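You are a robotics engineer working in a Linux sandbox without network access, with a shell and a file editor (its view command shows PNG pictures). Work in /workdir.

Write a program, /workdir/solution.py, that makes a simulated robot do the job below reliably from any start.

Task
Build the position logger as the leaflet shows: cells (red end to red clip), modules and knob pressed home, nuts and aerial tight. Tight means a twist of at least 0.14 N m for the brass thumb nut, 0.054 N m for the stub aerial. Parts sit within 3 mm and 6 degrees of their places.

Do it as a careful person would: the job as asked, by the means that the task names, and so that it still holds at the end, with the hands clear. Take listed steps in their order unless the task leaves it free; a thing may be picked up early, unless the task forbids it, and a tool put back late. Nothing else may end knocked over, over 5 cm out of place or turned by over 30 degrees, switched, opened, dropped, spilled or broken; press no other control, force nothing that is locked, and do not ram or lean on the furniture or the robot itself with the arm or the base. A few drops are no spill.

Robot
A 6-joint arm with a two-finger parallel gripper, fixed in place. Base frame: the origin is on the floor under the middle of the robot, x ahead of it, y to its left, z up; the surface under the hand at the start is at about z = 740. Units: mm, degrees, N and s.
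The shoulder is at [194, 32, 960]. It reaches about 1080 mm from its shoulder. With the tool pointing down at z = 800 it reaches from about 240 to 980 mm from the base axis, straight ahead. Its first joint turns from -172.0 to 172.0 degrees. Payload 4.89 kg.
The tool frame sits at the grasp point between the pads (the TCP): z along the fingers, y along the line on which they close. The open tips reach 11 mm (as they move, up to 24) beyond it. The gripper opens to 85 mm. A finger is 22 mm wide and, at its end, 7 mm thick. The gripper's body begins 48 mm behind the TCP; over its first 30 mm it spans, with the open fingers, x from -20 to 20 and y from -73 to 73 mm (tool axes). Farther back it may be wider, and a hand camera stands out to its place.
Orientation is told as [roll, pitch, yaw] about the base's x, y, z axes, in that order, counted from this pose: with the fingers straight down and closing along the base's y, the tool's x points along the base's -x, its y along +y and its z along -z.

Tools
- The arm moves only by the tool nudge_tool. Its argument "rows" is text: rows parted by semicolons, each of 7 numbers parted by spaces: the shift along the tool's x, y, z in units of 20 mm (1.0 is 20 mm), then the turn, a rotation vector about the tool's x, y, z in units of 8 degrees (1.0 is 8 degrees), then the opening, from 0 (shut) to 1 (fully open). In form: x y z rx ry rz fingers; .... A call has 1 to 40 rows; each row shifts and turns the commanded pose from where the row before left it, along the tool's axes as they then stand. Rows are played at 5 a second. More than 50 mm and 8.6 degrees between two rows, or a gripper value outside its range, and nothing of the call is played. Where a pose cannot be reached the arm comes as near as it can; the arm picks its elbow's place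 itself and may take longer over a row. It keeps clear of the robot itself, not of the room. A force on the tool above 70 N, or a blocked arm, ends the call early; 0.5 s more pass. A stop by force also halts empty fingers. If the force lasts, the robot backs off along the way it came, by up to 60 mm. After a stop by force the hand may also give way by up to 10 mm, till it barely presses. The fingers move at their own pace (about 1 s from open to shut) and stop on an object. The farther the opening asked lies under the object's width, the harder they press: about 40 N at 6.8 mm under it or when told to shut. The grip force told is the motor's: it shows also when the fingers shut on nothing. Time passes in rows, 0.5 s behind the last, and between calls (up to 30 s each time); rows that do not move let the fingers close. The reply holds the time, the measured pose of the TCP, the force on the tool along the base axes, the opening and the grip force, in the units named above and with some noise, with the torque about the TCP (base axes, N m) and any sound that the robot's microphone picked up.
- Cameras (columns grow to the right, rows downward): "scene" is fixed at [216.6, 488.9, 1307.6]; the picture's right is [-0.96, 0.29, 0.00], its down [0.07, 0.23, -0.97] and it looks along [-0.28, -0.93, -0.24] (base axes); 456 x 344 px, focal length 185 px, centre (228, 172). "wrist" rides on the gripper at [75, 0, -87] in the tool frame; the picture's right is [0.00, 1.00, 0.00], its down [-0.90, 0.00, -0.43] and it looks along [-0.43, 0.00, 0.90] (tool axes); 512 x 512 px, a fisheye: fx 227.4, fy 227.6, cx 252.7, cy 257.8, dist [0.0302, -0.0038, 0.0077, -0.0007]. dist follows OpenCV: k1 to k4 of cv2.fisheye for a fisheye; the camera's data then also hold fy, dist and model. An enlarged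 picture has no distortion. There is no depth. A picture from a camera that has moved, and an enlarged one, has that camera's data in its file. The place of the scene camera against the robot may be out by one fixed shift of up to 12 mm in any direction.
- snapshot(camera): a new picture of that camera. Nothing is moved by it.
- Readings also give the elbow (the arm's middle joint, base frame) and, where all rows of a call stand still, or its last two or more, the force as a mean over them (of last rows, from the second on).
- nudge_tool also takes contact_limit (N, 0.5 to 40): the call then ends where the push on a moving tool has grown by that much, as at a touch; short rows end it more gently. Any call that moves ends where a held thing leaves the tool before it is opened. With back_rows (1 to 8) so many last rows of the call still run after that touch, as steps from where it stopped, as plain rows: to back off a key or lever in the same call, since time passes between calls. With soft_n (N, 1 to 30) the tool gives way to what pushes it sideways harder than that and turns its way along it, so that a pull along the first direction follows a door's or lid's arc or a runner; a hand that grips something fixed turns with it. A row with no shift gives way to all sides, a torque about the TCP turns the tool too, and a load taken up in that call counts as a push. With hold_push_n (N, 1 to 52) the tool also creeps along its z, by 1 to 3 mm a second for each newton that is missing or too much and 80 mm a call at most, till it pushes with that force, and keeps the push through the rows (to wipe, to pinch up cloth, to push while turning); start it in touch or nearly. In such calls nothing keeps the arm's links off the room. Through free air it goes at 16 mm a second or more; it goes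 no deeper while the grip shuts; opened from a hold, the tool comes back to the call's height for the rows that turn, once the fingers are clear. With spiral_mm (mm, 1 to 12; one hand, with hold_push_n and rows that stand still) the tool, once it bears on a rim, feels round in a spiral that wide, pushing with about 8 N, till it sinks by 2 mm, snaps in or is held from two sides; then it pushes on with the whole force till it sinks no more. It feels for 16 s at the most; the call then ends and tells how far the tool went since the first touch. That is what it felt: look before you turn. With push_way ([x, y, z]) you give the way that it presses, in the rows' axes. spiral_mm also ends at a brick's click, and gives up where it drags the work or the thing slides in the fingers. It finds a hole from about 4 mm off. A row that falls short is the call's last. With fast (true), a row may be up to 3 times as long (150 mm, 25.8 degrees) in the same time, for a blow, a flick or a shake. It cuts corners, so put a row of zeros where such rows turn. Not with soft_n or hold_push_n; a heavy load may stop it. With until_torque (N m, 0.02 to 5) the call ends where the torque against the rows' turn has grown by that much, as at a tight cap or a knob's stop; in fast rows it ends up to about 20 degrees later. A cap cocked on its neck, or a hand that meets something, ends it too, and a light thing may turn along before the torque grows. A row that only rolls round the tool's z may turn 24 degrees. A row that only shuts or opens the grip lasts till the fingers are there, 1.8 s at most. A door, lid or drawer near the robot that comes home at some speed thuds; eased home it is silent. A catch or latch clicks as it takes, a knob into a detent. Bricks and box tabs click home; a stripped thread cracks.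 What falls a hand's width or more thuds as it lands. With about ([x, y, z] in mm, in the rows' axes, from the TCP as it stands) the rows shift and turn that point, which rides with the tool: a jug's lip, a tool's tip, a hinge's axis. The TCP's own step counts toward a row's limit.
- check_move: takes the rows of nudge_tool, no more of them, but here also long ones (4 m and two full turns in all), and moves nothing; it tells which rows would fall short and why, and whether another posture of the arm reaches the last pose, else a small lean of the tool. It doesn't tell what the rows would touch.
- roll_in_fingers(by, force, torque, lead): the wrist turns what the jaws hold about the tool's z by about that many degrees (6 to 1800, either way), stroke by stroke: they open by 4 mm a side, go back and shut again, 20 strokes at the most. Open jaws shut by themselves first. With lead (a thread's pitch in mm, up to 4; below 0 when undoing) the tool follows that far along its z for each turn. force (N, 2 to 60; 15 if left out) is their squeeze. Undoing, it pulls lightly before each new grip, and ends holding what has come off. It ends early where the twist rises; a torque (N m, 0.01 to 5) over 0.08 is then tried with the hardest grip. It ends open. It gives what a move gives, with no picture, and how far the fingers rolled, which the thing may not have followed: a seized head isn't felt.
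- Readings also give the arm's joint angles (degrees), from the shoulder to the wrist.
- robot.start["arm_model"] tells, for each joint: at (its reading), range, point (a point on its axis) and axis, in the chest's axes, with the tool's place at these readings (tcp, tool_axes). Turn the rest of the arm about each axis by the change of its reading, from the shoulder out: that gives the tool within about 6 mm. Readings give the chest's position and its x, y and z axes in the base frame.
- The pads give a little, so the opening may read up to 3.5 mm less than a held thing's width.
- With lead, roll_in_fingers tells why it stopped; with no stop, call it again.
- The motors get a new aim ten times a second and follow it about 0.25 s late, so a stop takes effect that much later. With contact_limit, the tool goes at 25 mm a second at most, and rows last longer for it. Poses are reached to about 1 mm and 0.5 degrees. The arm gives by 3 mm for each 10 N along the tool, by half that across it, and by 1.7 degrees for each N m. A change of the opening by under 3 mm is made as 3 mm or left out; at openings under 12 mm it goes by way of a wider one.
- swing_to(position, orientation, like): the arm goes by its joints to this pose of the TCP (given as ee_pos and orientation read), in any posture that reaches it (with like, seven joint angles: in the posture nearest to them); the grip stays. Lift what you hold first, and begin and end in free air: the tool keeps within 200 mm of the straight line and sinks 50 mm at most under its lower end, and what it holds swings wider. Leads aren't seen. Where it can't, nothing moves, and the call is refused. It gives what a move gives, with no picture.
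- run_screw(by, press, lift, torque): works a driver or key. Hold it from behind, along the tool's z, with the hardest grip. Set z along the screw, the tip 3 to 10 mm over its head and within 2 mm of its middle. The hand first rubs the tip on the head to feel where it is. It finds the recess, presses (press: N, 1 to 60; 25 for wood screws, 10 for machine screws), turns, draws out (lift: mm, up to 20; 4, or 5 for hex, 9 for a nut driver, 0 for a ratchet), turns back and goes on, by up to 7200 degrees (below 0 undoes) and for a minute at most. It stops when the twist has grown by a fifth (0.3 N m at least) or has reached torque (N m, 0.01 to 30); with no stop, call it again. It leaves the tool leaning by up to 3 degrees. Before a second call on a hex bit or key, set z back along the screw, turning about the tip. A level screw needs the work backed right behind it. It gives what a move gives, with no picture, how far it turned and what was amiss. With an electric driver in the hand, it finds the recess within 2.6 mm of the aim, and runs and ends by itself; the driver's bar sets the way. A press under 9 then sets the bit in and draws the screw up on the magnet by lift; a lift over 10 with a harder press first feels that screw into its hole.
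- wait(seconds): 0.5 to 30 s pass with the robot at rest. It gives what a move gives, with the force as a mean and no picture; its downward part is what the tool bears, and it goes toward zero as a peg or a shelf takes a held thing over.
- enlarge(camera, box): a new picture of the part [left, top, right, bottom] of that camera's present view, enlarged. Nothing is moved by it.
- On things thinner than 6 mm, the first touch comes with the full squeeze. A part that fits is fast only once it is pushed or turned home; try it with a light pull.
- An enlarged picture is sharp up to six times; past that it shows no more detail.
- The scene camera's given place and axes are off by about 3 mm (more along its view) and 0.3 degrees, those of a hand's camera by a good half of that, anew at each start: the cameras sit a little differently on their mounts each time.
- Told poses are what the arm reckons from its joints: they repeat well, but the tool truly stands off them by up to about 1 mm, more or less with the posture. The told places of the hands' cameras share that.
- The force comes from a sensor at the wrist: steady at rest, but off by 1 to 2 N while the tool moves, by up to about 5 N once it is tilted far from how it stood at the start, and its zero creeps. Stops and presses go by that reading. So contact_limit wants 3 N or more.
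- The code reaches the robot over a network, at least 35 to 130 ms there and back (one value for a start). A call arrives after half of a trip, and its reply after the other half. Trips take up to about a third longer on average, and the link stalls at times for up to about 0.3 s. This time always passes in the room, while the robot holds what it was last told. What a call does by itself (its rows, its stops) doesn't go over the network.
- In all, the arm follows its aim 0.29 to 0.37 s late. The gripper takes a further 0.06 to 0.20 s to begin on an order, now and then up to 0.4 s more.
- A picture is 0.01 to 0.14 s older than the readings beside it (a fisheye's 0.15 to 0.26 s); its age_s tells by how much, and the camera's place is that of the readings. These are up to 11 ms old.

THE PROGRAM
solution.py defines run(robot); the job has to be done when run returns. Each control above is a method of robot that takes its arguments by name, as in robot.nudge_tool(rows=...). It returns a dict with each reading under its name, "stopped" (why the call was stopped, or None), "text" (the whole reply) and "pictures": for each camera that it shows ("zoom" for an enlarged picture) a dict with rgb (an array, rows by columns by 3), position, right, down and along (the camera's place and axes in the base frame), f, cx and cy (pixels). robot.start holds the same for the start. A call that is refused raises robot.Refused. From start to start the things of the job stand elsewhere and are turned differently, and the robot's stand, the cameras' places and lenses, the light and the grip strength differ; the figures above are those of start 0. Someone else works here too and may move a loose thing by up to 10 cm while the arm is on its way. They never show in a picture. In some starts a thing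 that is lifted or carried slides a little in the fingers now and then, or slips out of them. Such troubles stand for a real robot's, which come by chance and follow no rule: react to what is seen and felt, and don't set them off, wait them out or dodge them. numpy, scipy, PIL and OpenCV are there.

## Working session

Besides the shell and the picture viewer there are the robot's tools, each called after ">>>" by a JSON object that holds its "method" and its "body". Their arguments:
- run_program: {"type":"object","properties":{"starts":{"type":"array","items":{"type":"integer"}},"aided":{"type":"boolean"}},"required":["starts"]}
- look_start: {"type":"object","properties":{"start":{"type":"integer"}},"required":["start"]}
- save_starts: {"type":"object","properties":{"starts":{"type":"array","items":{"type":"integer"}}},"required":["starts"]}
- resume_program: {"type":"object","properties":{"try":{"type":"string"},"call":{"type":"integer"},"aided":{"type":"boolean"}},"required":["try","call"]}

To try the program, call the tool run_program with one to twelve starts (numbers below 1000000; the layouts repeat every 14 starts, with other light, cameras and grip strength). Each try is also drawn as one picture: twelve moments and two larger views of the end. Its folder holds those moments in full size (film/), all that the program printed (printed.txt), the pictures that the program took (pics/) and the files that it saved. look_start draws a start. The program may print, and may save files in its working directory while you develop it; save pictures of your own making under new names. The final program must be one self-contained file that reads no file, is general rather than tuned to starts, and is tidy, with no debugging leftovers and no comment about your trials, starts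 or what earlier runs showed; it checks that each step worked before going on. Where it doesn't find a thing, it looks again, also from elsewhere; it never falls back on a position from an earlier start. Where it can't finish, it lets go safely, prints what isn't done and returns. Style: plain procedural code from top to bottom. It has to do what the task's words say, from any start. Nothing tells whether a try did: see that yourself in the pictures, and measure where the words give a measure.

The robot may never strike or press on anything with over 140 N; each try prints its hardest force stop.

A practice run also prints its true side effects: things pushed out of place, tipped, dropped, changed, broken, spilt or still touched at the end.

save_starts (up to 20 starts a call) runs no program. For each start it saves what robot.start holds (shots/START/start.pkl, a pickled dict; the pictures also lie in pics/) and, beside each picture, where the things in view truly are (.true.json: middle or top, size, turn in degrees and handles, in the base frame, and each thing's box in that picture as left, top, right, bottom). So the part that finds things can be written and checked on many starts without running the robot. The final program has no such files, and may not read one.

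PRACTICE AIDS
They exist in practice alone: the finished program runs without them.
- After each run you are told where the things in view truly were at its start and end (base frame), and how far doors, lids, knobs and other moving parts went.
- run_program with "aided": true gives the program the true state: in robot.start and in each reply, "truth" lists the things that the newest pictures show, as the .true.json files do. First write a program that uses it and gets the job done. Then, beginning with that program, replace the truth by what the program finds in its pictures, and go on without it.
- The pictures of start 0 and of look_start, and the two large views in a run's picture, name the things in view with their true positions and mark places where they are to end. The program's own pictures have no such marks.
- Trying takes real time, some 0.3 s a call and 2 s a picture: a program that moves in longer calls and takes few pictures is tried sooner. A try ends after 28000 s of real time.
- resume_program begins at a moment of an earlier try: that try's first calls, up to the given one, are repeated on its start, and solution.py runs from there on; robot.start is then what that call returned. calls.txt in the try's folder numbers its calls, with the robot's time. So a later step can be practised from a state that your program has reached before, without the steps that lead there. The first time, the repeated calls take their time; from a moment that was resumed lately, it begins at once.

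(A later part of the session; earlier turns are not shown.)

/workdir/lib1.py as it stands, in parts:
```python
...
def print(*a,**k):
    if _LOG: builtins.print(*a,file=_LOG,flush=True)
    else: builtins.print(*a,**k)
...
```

>>> {"method": "run_program", "body": {"starts": [0,1,2,3,4,5,6,7]}}

```text
start 0: the program ran to its end; ended at 1409 s after 848 calls; force stops 0; side effects: none; picture: runs/015_start0/film.png
truly, at the start (base frame, mm): white pillar middle [459.0, -579.0, 762.0], turned 53.0 degrees; white pillar middle [406.0, -520.0, 762.0], turned 140.0 degrees; white pillar middle [347.0, -558.0, 762.0], turned -159.0 degrees; white pillar middle [469.0, -718.0, 762.0], turned -96.0 degrees; clear cover middle [495.0, -295.0, 774.0], turned 0.0 degrees; yellow lithium cell middle [434.0, -440.0, 759.0], turned -90.0 degrees; yellow lithium cell middle [366.0, -371.0, 759.0], turned -95.0 degrees; controller module middle [423.0, -850.0, 748.0], turned 93.0 degrees; compass module middle [590.0, -646.0, 757.0], turned 101.0 degrees; radio module middle [552.0, -815.0, 757.0], turned 127.0 degrees; charger module middle [636.0, -669.0, 757.0], turned -116.0 degrees; screen module middle [499.0, -764.0, 757.0], turned -149.0 degrees; encoder module middle [504.0, -842.0, 749.0], turned 17.0 degrees; brass thumb nut middle [351.0, -458.0, 757.0], turned 123.0 degrees; brass thumb nut middle [395.0, -485.0, 757.0], turned -178.0 degrees; brass thumb nut middle [397.0, -575.0, 757.0], turned -50.0 degrees
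truly, at the end (base frame, mm): white pillar middle [408.0, -622.0, 762.0], turned 1.0 degrees; white pillar middle [406.0, -520.0, 762.0], turned 140.0 degrees; white pillar middle [347.0, -558.0, 762.0], turned -159.0 degrees; white pillar middle [469.0, -718.0, 762.0], turned -96.0 degrees; clear cover middle [495.0, -295.0, 774.0], turned 0.0 degrees; yellow lithium cell middle [596.0, -468.0, 771.0], turned -91.0 degrees; yellow lithium cell middle [596.0, -552.0, 771.0], turned -90.0 degrees; controller module middle [551.0, -452.0, 767.0], turned -90.0 degrees; compass module middle [552.0, -500.0, 766.0], turned -90.0 degrees; receiver module middle [552.0, -534.0, 768.0], turned -89.0 degrees; radio module middle [552.0, -571.0, 767.0], turned -90.0 degrees; charger module middle [504.0, -453.0, 767.0], turned -90.0 degrees; screen module middle [504.0, -503.0, 766.0], turned -90.0 degrees; encoder module middle [504.0, -555.0, 779.0], turned -90.0 degrees; brass thumb nut middle [351.0, -458.0, 757.0], turned 123.0 degrees; brass thumb nut middle [395.0, -485.0, 757.0], turned -178.0 degrees
encoder: the part left the fingers
pillar: the part has slid in the fingers
pillar: the part has slid in the fingers
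pillar: the part has slid in the fingers
pillar: the part has slid in the fingers
pillar: the part has slid in the fingers
pillar: the part has slid in the fingers
Not done: pillar, pillar, pillar, pillar, cover, nut, nut, nut, nut, aerial, knob

start 1: the program ran to its end; ended at 2953 s after 1300 calls; force stops 0; side effects: none; picture: runs/015_start1/film.png
truly, at the start (base frame, mm): white pillar middle [287.0, -417.0, 752.0], turned 9.0 degrees; white pillar middle [279.0, -507.0, 745.0], turned -88.0 degrees; white pillar middle [370.0, -507.0, 762.0], turned -54.0 degrees; clear cover middle [445.0, -245.0, 774.0], turned 0.0 degrees; yellow lithium cell middle [384.0, -390.0, 759.0], turned -90.0 degrees; yellow lithium cell middle [300.0, -359.0, 759.0], turned 86.0 degrees; controller module middle [409.0, -791.0, 748.0], turned 105.0 degrees; compass module middle [622.0, -685.0, 747.0], turned 168.0 degrees; receiver module middle [603.0, -598.0, 753.0], turned -64.0 degrees; charger module middle [514.0, -611.0, 757.0], turned -124.0 degrees; screen module middle [419.0, -729.0, 757.0], turned -111.0 degrees; encoder module middle [545.0, -774.0, 754.0], turned -107.0 degrees; brass thumb nut middle [266.0, -539.0, 747.0], turned -45.0 degrees; brass thumb nut middle [276.0, -298.0, 750.0], turned -89.0 degrees; brass thumb nut middle [332.0, -456.0, 757.0], turned -79.0 degrees; brass thumb nut middle [282.0, -600.0, 747.0], turned 33.0 degrees
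truly, at the end (base frame, mm): white pillar middle [439.0, -554.0, 772.0], turned -45.0 degrees; white pillar middle [559.0, -555.0, 772.0], turned -149.0 degrees; white pillar middle [560.0, -365.0, 772.0], turned 62.0 degrees; white pillar middle [440.0, -365.0, 772.0], turned -132.0 degrees; clear cover middle [500.0, -460.0, 796.0], turned -90.0 degrees; yellow lithium cell middle [546.0, -418.0, 771.0], turned -90.0 degrees; yellow lithium cell middle [545.0, -502.0, 771.0], turned -89.0 degrees; controller module middle [502.0, -401.0, 768.0], turned -90.0 degrees; compass module middle [501.0, -450.0, 766.0], turned -90.0 degrees; receiver module middle [501.0, -484.0, 768.0], turned -90.0 degrees; radio module middle [501.0, -521.0, 767.0], turned -91.0 degrees; charger module middle [454.0, -402.0, 767.0], turned -90.0 degrees; screen module middle [453.0, -452.0, 766.0], turned -90.0 degrees; encoder module middle [453.0, -505.0, 779.0], turned -90.0 degrees; brass thumb nut middle [439.0, -554.0, 793.0], turned -55.0 degrees; brass thumb nut middle [440.0, -364.0, 793.0], turned 56.0 degrees
pillar: the part has slid in the fingers
pillar: the part has slid in the fingers
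nut: the fingers did not close on the part
aerial: the aerial is not in its seat
The position logger is built.

start 2: the program ran to its end; ended at 2955 s after 1270 calls; force stops 0; side effects: none; picture: runs/015_start2/film.png
truly, at the start (base frame, mm): white pillar middle [379.0, -469.0, 762.0], turned 83.0 degrees; white pillar middle [378.0, -440.0, 762.0], turned 37.0 degrees; white pillar middle [323.0, -401.0, 762.0], turned -145.0 degrees; white pillar middle [326.0, -628.0, 762.0], turned 180.0 degrees; clear cover middle [445.0, -195.0, 774.0], turned 0.0 degrees; yellow lithium cell middle [384.0, -340.0, 759.0], turned -90.0 degrees; yellow lithium cell middle [338.0, -340.0, 759.0], turned 90.0 degrees; controller module middle [609.0, -672.0, 747.0], turned -116.0 degrees; compass module middle [464.0, -542.0, 757.0], turned 102.0 degrees; receiver module middle [284.0, -623.0, 748.0], turned 37.0 degrees; radio module middle [435.0, -732.0, 747.0], turned -134.0 degrees; charger module middle [606.0, -601.0, 749.0], turned -9.0 degrees; screen module middle [600.0, -728.0, 747.0], turned 36.0 degrees; encoder module middle [501.0, -625.0, 759.0], turned -70.0 degrees; brass thumb nut middle [275.0, -282.0, 750.0], turned -87.0 degrees; brass thumb nut middle [277.0, -432.0, 750.0], turned -89.0 degrees
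truly, at the end (base frame, mm): white pillar middle [560.0, -505.0, 772.0], turned 127.0 degrees; white pillar middle [560.0, -315.0, 772.0], turned 53.0 degrees; white pillar middle [439.0, -505.0, 772.0], turned -130.0 degrees; white pillar middle [440.0, -314.0, 772.0], turned -90.0 degrees; clear cover middle [500.0, -410.0, 796.0], turned -90.0 degrees; yellow lithium cell middle [546.0, -368.0, 771.0], turned -90.0 degrees; yellow lithium cell middle [545.0, -452.0, 771.0], turned -90.0 degrees; controller module middle [502.0, -352.0, 767.0], turned -90.0 degrees; compass module middle [502.0, -400.0, 766.0], turned -90.0 degrees; receiver module middle [501.0, -434.0, 768.0], turned -90.0 degrees; radio module middle [501.0, -471.0, 767.0], turned -90.0 degrees; charger module middle [454.0, -352.0, 767.0], turned -91.0 degrees; screen module middle [454.0, -402.0, 766.0], turned -90.0 degrees; encoder module middle [454.0, -455.0, 779.0], turned -90.0 degrees; brass thumb nut middle [440.0, -315.0, 793.0], turned -31.0 degrees; brass thumb nut middle [439.0, -505.0, 793.0], turned -113.0 degrees
receiver: the part has slid in the fingers
receiver: the part has slid in the fingers
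receiver: the part has slid in the fingers
encoder: the fingers met something on their way down
encoder: the fingers met something on their way down
encoder: the fingers met something on their way down
nut: the fingers met something on their way down
nut: the fingers did not close on the part
The position logger is built.

start 3: the program ran to its end; ended at 296 s after 159 calls; force stops 1, the hardest at 70 N; side effects: logger board is still touched; logger charger is still touched; picture: runs/015_start3/film.png
truly, at the start (base frame, mm): white pillar middle [339.0, -157.0, 752.0], turned 11.0 degrees; white pillar middle [354.0, -116.0, 762.0], turned -18.0 degrees; white pillar middle [337.0, -243.0, 752.0], turned 117.0 degrees; white pillar middle [592.0, -513.0, 762.0], turned 165.0 degrees; clear cover middle [495.0, -95.0, 774.0], turned 0.0 degrees; yellow lithium cell middle [434.0, -240.0, 759.0], turned -90.0 degrees; yellow lithium cell middle [388.0, -240.0, 759.0], turned 90.0 degrees; controller module middle [571.0, -628.0, 748.0], turned 15.0 degrees; compass module middle [577.0, -445.0, 757.0], turned -136.0 degrees; receiver module middle [658.0, -489.0, 748.0], turned -124.0 degrees; radio module middle [579.0, -574.0, 757.0], turned -125.0 degrees; charger module middle [316.0, -425.0, 747.0], turned -1.0 degrees; screen module middle [655.0, -582.0, 747.0], turned 86.0 degrees; encoder module middle [463.0, -646.0, 749.0], turned -20.0 degrees; brass thumb nut middle [444.0, -323.0, 757.0], turned -62.0 degrees; brass thumb nut middle [325.0, -213.0, 750.0], turned 93.0 degrees
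truly, at the end (base frame, mm): white pillar middle [339.0, -157.0, 752.0], turned 11.0 degrees; white pillar middle [354.0, -116.0, 762.0], turned -18.0 degrees; white pillar middle [337.0, -243.0, 752.0], turned 117.0 degrees; clear cover middle [495.0, -95.0, 774.0], turned 0.0 degrees; yellow lithium cell middle [434.0, -240.0, 759.0], turned -90.0 degrees; yellow lithium cell middle [388.0, -240.0, 759.0], turned 90.0 degrees; controller module middle [571.0, -628.0, 748.0], turned 15.0 degrees; compass module middle [577.0, -445.0, 757.0], turned -136.0 degrees; receiver module middle [658.0, -489.0, 748.0], turned -124.0 degrees; radio module middle [579.0, -574.0, 757.0], turned -125.0 degrees; charger module middle [324.0, -441.0, 747.0], turned -14.0 degrees; screen module middle [655.0, -582.0, 747.0], turned 86.0 degrees; encoder module middle [463.0, -646.0, 749.0], turned -20.0 degrees; brass thumb nut middle [325.0, -213.0, 750.0], turned 93.0 degrees; brass thumb nut middle [334.0, -327.0, 747.0], turned 139.0 degrees; black knob middle [358.0, -566.0, 758.0], turned -90.0 degrees
stopped in row 13: the force on the tool passed its limit at 70 N (the readings are from after the stop); the commanded pose is now the measured one
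Not done: cell, cell, radio, receiver, compass, controller, encoder, screen, charger, pillar, pillar, pillar, pillar, cover, nut, nut, nut, nut, aerial, knob

start 4: the program ran to its end; ended at 2598 s after 1096 calls; force stops 0; side effects: none; picture: runs/015_start4/film.png
truly, at the start (base frame, mm): white pillar middle [328.0, -503.0, 745.0], turned -93.0 degrees; white pillar middle [364.0, -299.0, 762.0], turned 81.0 degrees; white pillar middle [454.0, -339.0, 762.0], turned -79.0 degrees; white pillar middle [357.0, -736.0, 762.0], turned 176.0 degrees; clear cover middle [495.0, -245.0, 774.0], turned 0.0 degrees; yellow lithium cell middle [434.0, -390.0, 759.0], turned -90.0 degrees; yellow lithium cell middle [388.0, -390.0, 759.0], turned 90.0 degrees; controller module middle [553.0, -789.0, 748.0], turned 23.0 degrees; compass module middle [693.0, -733.0, 747.0], turned -104.0 degrees; receiver module middle [355.0, -700.0, 758.0], turned 180.0 degrees; radio module middle [481.0, -745.0, 757.0], turned -119.0 degrees; charger module middle [333.0, -602.0, 747.0], turned -134.0 degrees; screen module middle [416.0, -762.0, 757.0], turned -53.0 degrees; encoder module middle [562.0, -709.0, 759.0], turned 49.0 degrees; brass thumb nut middle [448.0, -502.0, 757.0], turned -38.0 degrees; brass thumb nut middle [349.0, -376.0, 757.0], turned 74.0 degrees
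truly, at the end (base frame, mm): white pillar middle [612.0, -554.0, 772.0], turned 61.0 degrees; white pillar middle [491.0, -555.0, 772.0], turned -174.0 degrees; white pillar middle [609.0, -364.0, 772.0], turned -64.0 degrees; white pillar middle [490.0, -365.0, 772.0], turned -119.0 degrees; clear cover middle [551.0, -459.0, 796.0], turned -90.0 degrees; yellow lithium cell middle [596.0, -417.0, 771.0], turned -90.0 degrees; yellow lithium cell middle [597.0, -501.0, 771.0], turned -90.0 degrees; controller module middle [552.0, -402.0, 767.0], turned -89.0 degrees; compass module middle [552.0, -450.0, 766.0], turned -89.0 degrees; receiver module middle [553.0, -484.0, 768.0], turned -89.0 degrees; radio module middle [553.0, -521.0, 767.0], turned -89.0 degrees; charger module middle [504.0, -402.0, 767.0], turned -89.0 degrees; screen module middle [504.0, -452.0, 766.0], turned -90.0 degrees; encoder module middle [505.0, -505.0, 779.0], turned -90.0 degrees; brass thumb nut middle [610.0, -364.0, 793.0], turned 63.0 degrees; brass thumb nut middle [491.0, -555.0, 793.0], turned 151.0 degrees
pillar: the part has slid in the fingers
pillar: the part has slid in the fingers
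The position logger is built.

start 5: the program ran to its end; ended at 2956 s after 1208 calls; force stops 0; side effects: none; picture: runs/015_start5/film.png
truly, at the start (base frame, mm): white pillar middle [469.0, -428.0, 762.0], turned -97.0 degrees; clear cover middle [595.0, -145.0, 774.0], turned 0.0 degrees; yellow lithium cell middle [534.0, -290.0, 759.0], turned -90.0 degrees; yellow lithium cell middle [447.0, -255.0, 759.0], turned 6.0 degrees; controller module middle [700.0, -684.0, 747.0], turned 151.0 degrees; compass module middle [790.0, -590.0, 747.0], turned 119.0 degrees; receiver module middle [651.0, -534.0, 758.0], turned -74.0 degrees; radio module middle [524.0, -687.0, 747.0], turned 171.0 degrees; charger module middle [756.0, -478.0, 749.0], turned -160.0 degrees; screen module middle [589.0, -682.0, 753.0], turned -124.0 degrees; encoder module middle [610.0, -598.0, 759.0], turned 45.0 degrees; brass thumb nut middle [448.0, -349.0, 757.0], turned 35.0 degrees; brass thumb nut middle [492.0, -385.0, 757.0], turned 171.0 degrees; brass thumb nut middle [433.0, -624.0, 750.0], turned -88.0 degrees; black knob middle [515.0, -564.0, 758.0], turned -87.0 degrees; stub aerial middle [477.0, -540.0, 779.0], turned -90.0 degrees
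truly, at the end (base frame, mm): white pillar middle [589.0, -454.0, 772.0], turned -45.0 degrees; white pillar middle [710.0, -265.0, 772.0], turned 12.0 degrees; white pillar middle [709.0, -454.0, 772.0], turned -120.0 degrees; white pillar middle [590.0, -264.0, 772.0], turned -10.0 degrees; clear cover middle [651.0, -359.0, 796.0], turned -90.0 degrees; yellow lithium cell middle [696.0, -318.0, 771.0], turned -91.0 degrees; yellow lithium cell middle [696.0, -402.0, 771.0], turned -90.0 degrees; controller module middle [652.0, -301.0, 767.0], turned -91.0 degrees; compass module middle [652.0, -350.0, 766.0], turned -90.0 degrees; receiver module middle [652.0, -384.0, 768.0], turned -90.0 degrees; radio module middle [651.0, -421.0, 767.0], turned -91.0 degrees; charger module middle [604.0, -301.0, 767.0], turned -90.0 degrees; screen module middle [604.0, -351.0, 766.0], turned -90.0 degrees; encoder module middle [604.0, -404.0, 779.0], turned -91.0 degrees; brass thumb nut middle [709.0, -455.0, 793.0], turned 71.0 degrees; brass thumb nut middle [711.0, -265.0, 793.0], turned -138.0 degrees
controller: the part left the fingers
encoder: the encoder did not enter its seat
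pillar: the part has slid in the fingers
The position logger is built.

start 6: the program ran to its end; ended at 2457 s after 979 calls; force stops 0; side effects: none; picture: runs/015_start6/film.png
truly, at the start (base frame, mm): white pillar middle [354.0, -428.0, 762.0], turned 56.0 degrees; white pillar middle [457.0, -405.0, 762.0], turned 39.0 degrees; white pillar middle [447.0, -454.0, 762.0], turned 127.0 degrees; white pillar middle [673.0, -522.0, 752.0], turned -25.0 degrees; clear cover middle [495.0, -195.0, 774.0], turned 0.0 degrees; yellow lithium cell middle [434.0, -340.0, 759.0], turned -90.0 degrees; yellow lithium cell middle [353.0, -254.0, 759.0], turned -114.0 degrees; controller module middle [623.0, -707.0, 758.0], turned 106.0 degrees; receiver module middle [365.0, -634.0, 758.0], turned 99.0 degrees; radio module middle [576.0, -641.0, 757.0], turned -85.0 degrees; charger module middle [317.0, -580.0, 747.0], turned 138.0 degrees; screen module middle [544.0, -740.0, 747.0], turned 3.0 degrees; encoder module middle [483.0, -742.0, 756.0], turned -44.0 degrees; brass thumb nut middle [349.0, -391.0, 757.0], turned 155.0 degrees; brass thumb nut middle [331.0, -338.0, 750.0], turned 100.0 degrees; brass thumb nut middle [387.0, -316.0, 757.0], turned -135.0 degrees
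truly, at the end (base frame, mm): white pillar middle [490.0, -314.0, 772.0], turned 116.0 degrees; white pillar middle [610.0, -314.0, 772.0], turned 145.0 degrees; white pillar middle [610.0, -504.0, 772.0], turned -128.0 degrees; white pillar middle [490.0, -504.0, 772.0], turned 5.0 degrees; clear cover middle [550.0, -408.0, 796.0], turned -90.0 degrees; yellow lithium cell middle [595.0, -367.0, 771.0], turned -89.0 degrees; yellow lithium cell middle [595.0, -451.0, 771.0], turned -91.0 degrees; controller module middle [551.0, -351.0, 767.0], turned -90.0 degrees; compass module middle [551.0, -399.0, 766.0], turned -90.0 degrees; receiver module middle [551.0, -433.0, 768.0], turned -90.0 degrees; radio module middle [551.0, -470.0, 767.0], turned -89.0 degrees; charger module middle [504.0, -351.0, 767.0], turned -90.0 degrees; screen module middle [503.0, -401.0, 766.0], turned -90.0 degrees; encoder module middle [503.0, -454.0, 779.0], turned -90.0 degrees; brass thumb nut middle [609.0, -504.0, 793.0], turned -166.0 degrees; brass thumb nut middle [489.0, -314.0, 793.0], turned 104.0 degrees
controller: the controller did not enter its seat
The position logger is built.

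start 7: the program ran to its end; ended at 2667 s after 1053 calls; force stops 0; side effects: none; picture: runs/015_start7/film.png
truly, at the start (base frame, mm): white pillar middle [418.0, -602.0, 762.0], turned 14.0 degrees; white pillar middle [351.0, -587.0, 762.0], turned 78.0 degrees; clear cover middle [495.0, -295.0, 774.0], turned 0.0 degrees; yellow lithium cell middle [434.0, -440.0, 759.0], turned -90.0 degrees; yellow lithium cell middle [388.0, -440.0, 759.0], turned 90.0 degrees; controller module middle [574.0, -797.0, 758.0], turned -2.0 degrees; screen module middle [535.0, -755.0, 757.0], turned -90.0 degrees; encoder module middle [444.0, -843.0, 749.0], turned -99.0 degrees; brass thumb nut middle [383.0, -515.0, 757.0], turned -90.0 degrees; brass thumb nut middle [351.0, -427.0, 757.0], turned 98.0 degrees; brass thumb nut middle [383.0, -599.0, 757.0], turned -90.0 degrees; black knob middle [347.0, -749.0, 758.0], turned 156.0 degrees; stub aerial middle [377.0, -690.0, 779.0], turned -90.0 degrees
truly, at the end (base frame, mm): white pillar middle [609.0, -605.0, 772.0], turned -135.0 degrees; white pillar middle [489.0, -604.0, 772.0], turned 119.0 degrees; white pillar middle [490.0, -414.0, 772.0], turned 64.0 degrees; white pillar middle [610.0, -415.0, 772.0], turned 39.0 degrees; clear cover middle [550.0, -509.0, 796.0], turned -90.0 degrees; yellow lithium cell middle [596.0, -467.0, 771.0], turned -90.0 degrees; yellow lithium cell middle [595.0, -551.0, 771.0], turned -90.0 degrees; controller module middle [552.0, -451.0, 767.0], turned -90.0 degrees; compass module middle [552.0, -499.0, 766.0], turned -90.0 degrees; receiver module middle [551.0, -533.0, 768.0], turned -90.0 degrees; radio module middle [551.0,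 -571.0, 767.0], turned -90.0 degrees; charger module middle [504.0, -451.0, 767.0], turned -90.0 degrees; screen module middle [504.0, -501.0, 766.0], turned -90.0 degrees; encoder module middle [503.0, -554.0, 779.0], turned -90.0 degrees; brass thumb nut middle [610.0, -414.0, 793.0], turned -117.0 degrees; brass thumb nut middle [489.0, -604.0, 793.0], turned 145.0 degrees
The position logger is built.
```

```bash
cd /workdir; cp solution.py v/solution_015.py; cut -c1-200 runs/015_start3/out.txt; tail -8 runs/015_start3/calls.txt; grep -h "STEP 20\|END" runs/015_start*/out.txt
```

```text
0 0s board 0.55 550.00 -308.00 270 
2 6s board 0.79 553.00 -311.00 270 
18 38s board 0.80 [ 550.31 -310.33    0.02  269.98] [-1.67 -2.44  0.39  0.12 -0.09 -0.05] 
56 94s identify [ -70.52 -116.12  757.99] cell [ -70.9 -116.4  758.8] tilt 90 s1571 e0.61 c1.42 lead 1571 [o001]
62 106s identify [ -69.68 -162.13  757.96] cell [ -69.1 -162.4  758.8] tilt 89 s1782 e0.70 c1.57 lead 1782 [o002]
68 118s identify [333.2  -91.15 747.96] encoder [336.  -87.2 749.2] tilt 109 s1164 e0.58 c1.92 lead 1164 [o003]
74 129s identify [318.59  21.84 747.93] controller [317.8  21.1 747.3] tilt 1 s1858 e0.60 c1.96 lead 1858 [o004]
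80 142s identify [ -97.51 -225.54  747.95] nut [ -97.1 -225.5  749.5] tilt 91 s605 e0.50 c1.80 lead 605 [o005]
86 154s identify [ 114.38 -235.03  747.89] charger [ 115.  -234.3  746.6] tilt 174 s915 e0.69 c1.22 lead 915 [o006]
92 166s identify [190.06 -47.9  757.9 ] nut [190.9 -49.  756.9] tilt 1 s719 e0.55 c2.14 lead 719 [o007]
98 177s identify [  12.19 -105.79  757.9 ] nut [  13.  -106.2  756.5] tilt 1 s715 e0.54 c2.16 lead 715 [o008]
104 188s identify [264.52  29.16 757.86] radio [263.6  29.2 757.4] tilt 1 s1225 e0.73 c1.64 lead 1225 [o009]
110 201s identify [-239.14  -56.71  757.83] handle [-237.5  -63.3  773.7] tilt 3 s1856 e0.61 c2.13 lead 1856 [o010]
116 211s cover twins [(4113, np.float64(0.42)), (-275, np.float64(0.04))] [-7.71 22.31 -0.48] [o011]
122 222s identify [  15.56 -216.02  747.87] nut [  17.1 -216.7  746.9] tilt 1 s652 e0.53 c1.90 lead 652 [o012]
128 234s identify [133.69  27.53 757.84] compass [135.   26.8 756.2] tilt 1 s879 e0.57 c1.96 lead 879 [o013]
134 245s identify [ -68.54 -212.21  747.92] pillar [ -66.9 -213.5  751.7] tilt 0 s263 e0.61 c0.79 lead 263 [o014]
140 256s identify [203.04  43.31 757.96] pillar [202.7  41.9 761.6] tilt 179 s382 e0.61 c1.69 lead 382 [o015]
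146 266s identify [ 254.62 -189.87  757.8 ] knob [ 255.8 -192.1  758.1] tilt 1 s624 e0.62 c1.62 lead 624 [o016]
152 276s identify [178.45 110.88 747.68] receiver [178.8 107.9 748.1] tilt 1 s1626 e0.68 c2.16 lead 986 [o017]
157 287s !! off [-50.75 -17.74   7.05] [-110.3, -20.7, 0.0, 144.4, 91.3, 78.1, -126.8] 
158 290s identify [-192.05 -203.2   753.  ] pillar [-194.2 -196.2  761.8] tilt 179 s218 e0.35 c1.14 lead 218 [o018]
159 290s !! nudge_tool stopped in row 13: the force on the tool passed its limit at 70 N (the readings are from after the stop); the commanded pose is now the measured one [] [  90.76 -209.48  763.58]
159 296s END 0 
152 276.4 s enlarge
153 282.3 s nudge_tool
154 282.4 s enlarge
155 286.7 s nudge_tool
156 286.8 s enlarge
157 290.5 s nudge_tool
158 290.6 s enlarge
159 295.8 s nudge_tool
848 1409s END 9 
1300 2953s END 20 
1270 2955s END 20 
159 296s END 0 
1096 2598s END 20 
1208 2956s END 20 
979 2457s END 20 
1053 2667s END 20 
```

View /workdir/runs/015_start3/film.png

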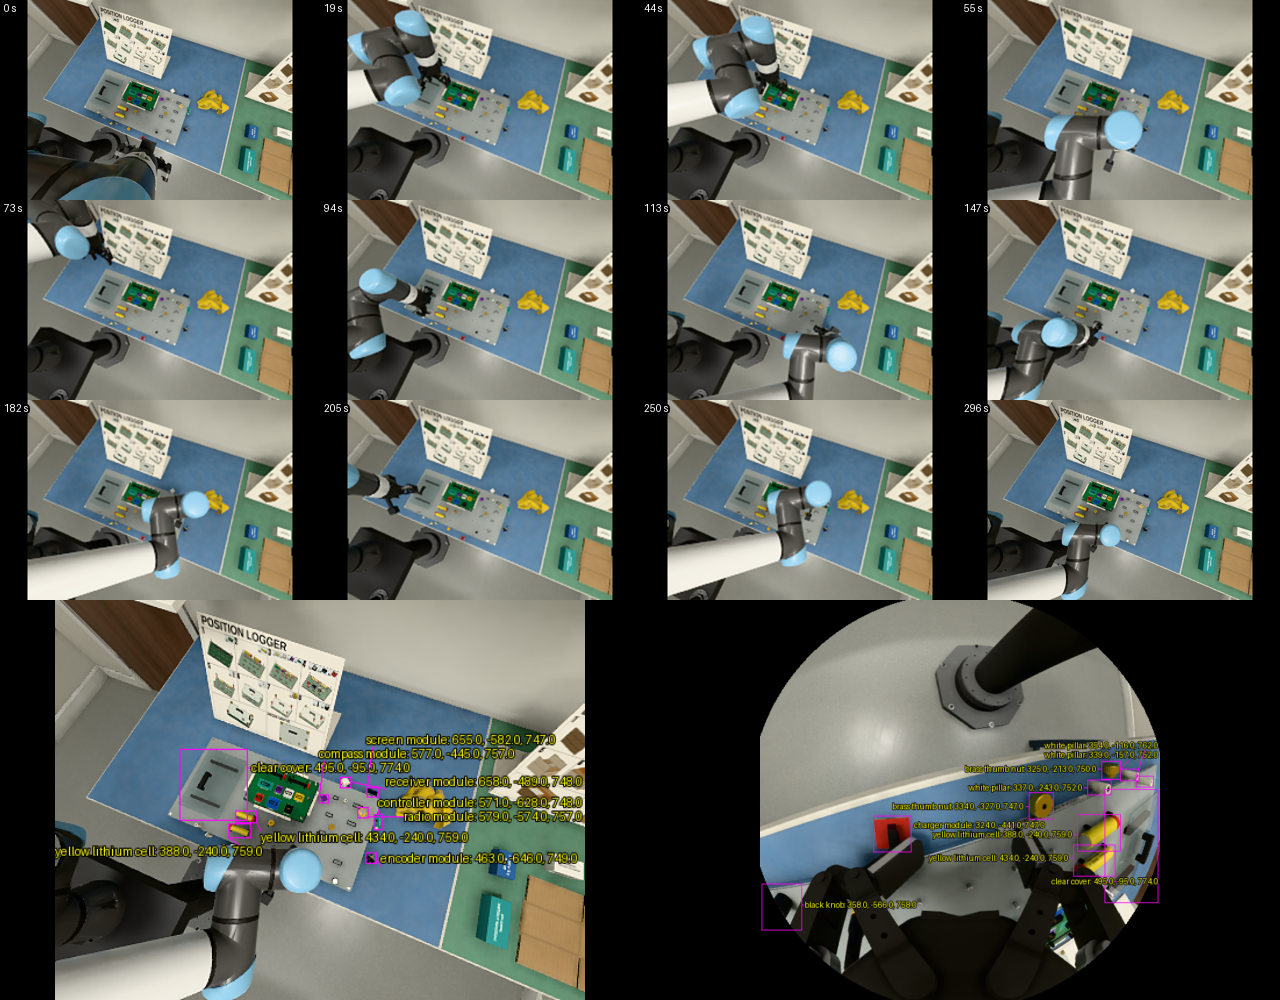

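```bash
cd /workdir && cat > solution.py <<'E'
def run(robot):
    print(robot.start["text"])
    r = robot.nudge_tool(rows="0 0 0 0 0 0 1; 0 0 0 0 0 0 1; 0 0 0 0 0 0 1")
    print(r["text"])
    r = robot.nudge_tool(rows="0 0 -1 0 0 0 1; 0 0 0 0 0 0 1; 0 0 0 0 0 0 1")
    print(r["ee_pos"], r["orientation"], r["stopped"])
E
```

```text
(no output)
```

>>> {"method": "resume_program", "body": {"try": "015_start3", "call": 157}}

```text
start 3: the program ran to its end; ended at 293 s after 2 calls; force stops 0; side effects: none; picture: runs/016_start3/film.png
truly, at the start (base frame, mm): white pillar middle [339.0, -157.0, 752.0], turned 11.0 degrees; white pillar middle [354.0, -116.0, 762.0], turned -18.0 degrees; white pillar middle [337.0, -243.0, 752.0], turned 117.0 degrees; white pillar middle [592.0, -513.0, 762.0], turned 165.0 degrees; clear cover middle [495.0, -95.0, 774.0], turned 0.0 degrees; yellow lithium cell middle [434.0, -240.0, 759.0], turned -90.0 degrees; yellow lithium cell middle [388.0, -240.0, 759.0], turned 90.0 degrees; controller module middle [571.0, -628.0, 748.0], turned 15.0 degrees; compass module middle [577.0, -445.0, 757.0], turned -136.0 degrees; receiver module middle [658.0, -489.0, 748.0], turned -124.0 degrees; radio module middle [579.0, -574.0, 757.0], turned -125.0 degrees; charger module middle [316.0, -425.0, 747.0], turned -1.0 degrees; screen module middle [655.0, -582.0, 747.0], turned 86.0 degrees; encoder module middle [463.0, -646.0, 749.0], turned -20.0 degrees; brass thumb nut middle [444.0, -323.0, 757.0], turned -62.0 degrees; brass thumb nut middle [325.0, -213.0, 750.0], turned 93.0 degrees
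truly, at the end (base frame, mm): white pillar middle [339.0, -157.0, 752.0], turned 11.0 degrees; white pillar middle [354.0, -116.0, 762.0], turned -18.0 degrees; white pillar middle [337.0, -243.0, 752.0], turned 117.0 degrees; white pillar middle [592.0, -513.0, 762.0], turned 165.0 degrees; clear cover middle [495.0, -95.0, 774.0], turned 0.0 degrees; yellow lithium cell middle [434.0, -240.0, 759.0], turned -90.0 degrees; yellow lithium cell middle [388.0, -240.0, 759.0], turned 90.0 degrees; controller module middle [571.0, -628.0, 748.0], turned 15.0 degrees; compass module middle [577.0, -445.0, 757.0], turned -136.0 degrees; receiver module middle [658.0, -489.0, 748.0], turned -124.0 degrees; radio module middle [579.0, -574.0, 757.0], turned -125.0 degrees; charger module middle [316.0, -425.0, 747.0], turned -1.0 degrees; screen module middle [655.0, -582.0, 747.0], turned 86.0 degrees; encoder module middle [463.0, -646.0, 749.0], turned -20.0 degrees; brass thumb nut middle [444.0, -323.0, 757.0], turned -62.0 degrees; brass thumb nut middle [325.0, -213.0, 750.0], turned 93.0 degrees
time: 290.5
ee_pos: [186.6, -188.4, 886.3]
orientation: [21.6, -27.4, 7.7]
ft_force: [0.0, 0.3, -0.6]
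ft_torque: [0.05, -0.03, 0.0]
finger_gap: 85.1
gripper_force: 0.1
joint angles: [-110.3, -20.7, 0.0, 144.4, 91.3, 78.1, -126.8]
elbow: [118.2, 138.1, 1357.9]
out of reach, approached as far as the arm can: row 15 (row 15: the arm would meet the robot's body; short by 13.0 mm and 5.0 degrees)
joints allow a turn about the tool's z of: [300.0, -40.0]
chest position: [-0.0, 0.1, 959.9]
chest axes: [[1.0, -0.0001, 0.0], [0.0001, 1.0, 0.0], [0.0, 0.0, 1.0]]
time: 291.8
ee_pos: [186.6, -188.4, 886.2]
orientation: [21.6, -27.4, 7.7]
ft_force: [0.0, 0.2, -0.8]
mean force: [0.02, 0.38, -0.83]
ft_torque: [0.08, -0.05, -0.01]
finger_gap: 85.1
gripper_force: 0.0
joint angles: [-110.2, -20.6, 0.0, 144.4, 91.3, 78.2, -126.7]
elbow: [118.2, 138.1, 1357.9]
joints allow a turn about the tool's z of: [300.0, -40.0]
chest position: [-0.0, 0.1, 959.9]
chest axes: [[1.0, 0.0, 0.0], [0.0, 1.0, 0.0], [0.0, 0.0, 1.0]]
[186.2, -189.9, 888.1] [21.6, -27.3, 7.7] None
```

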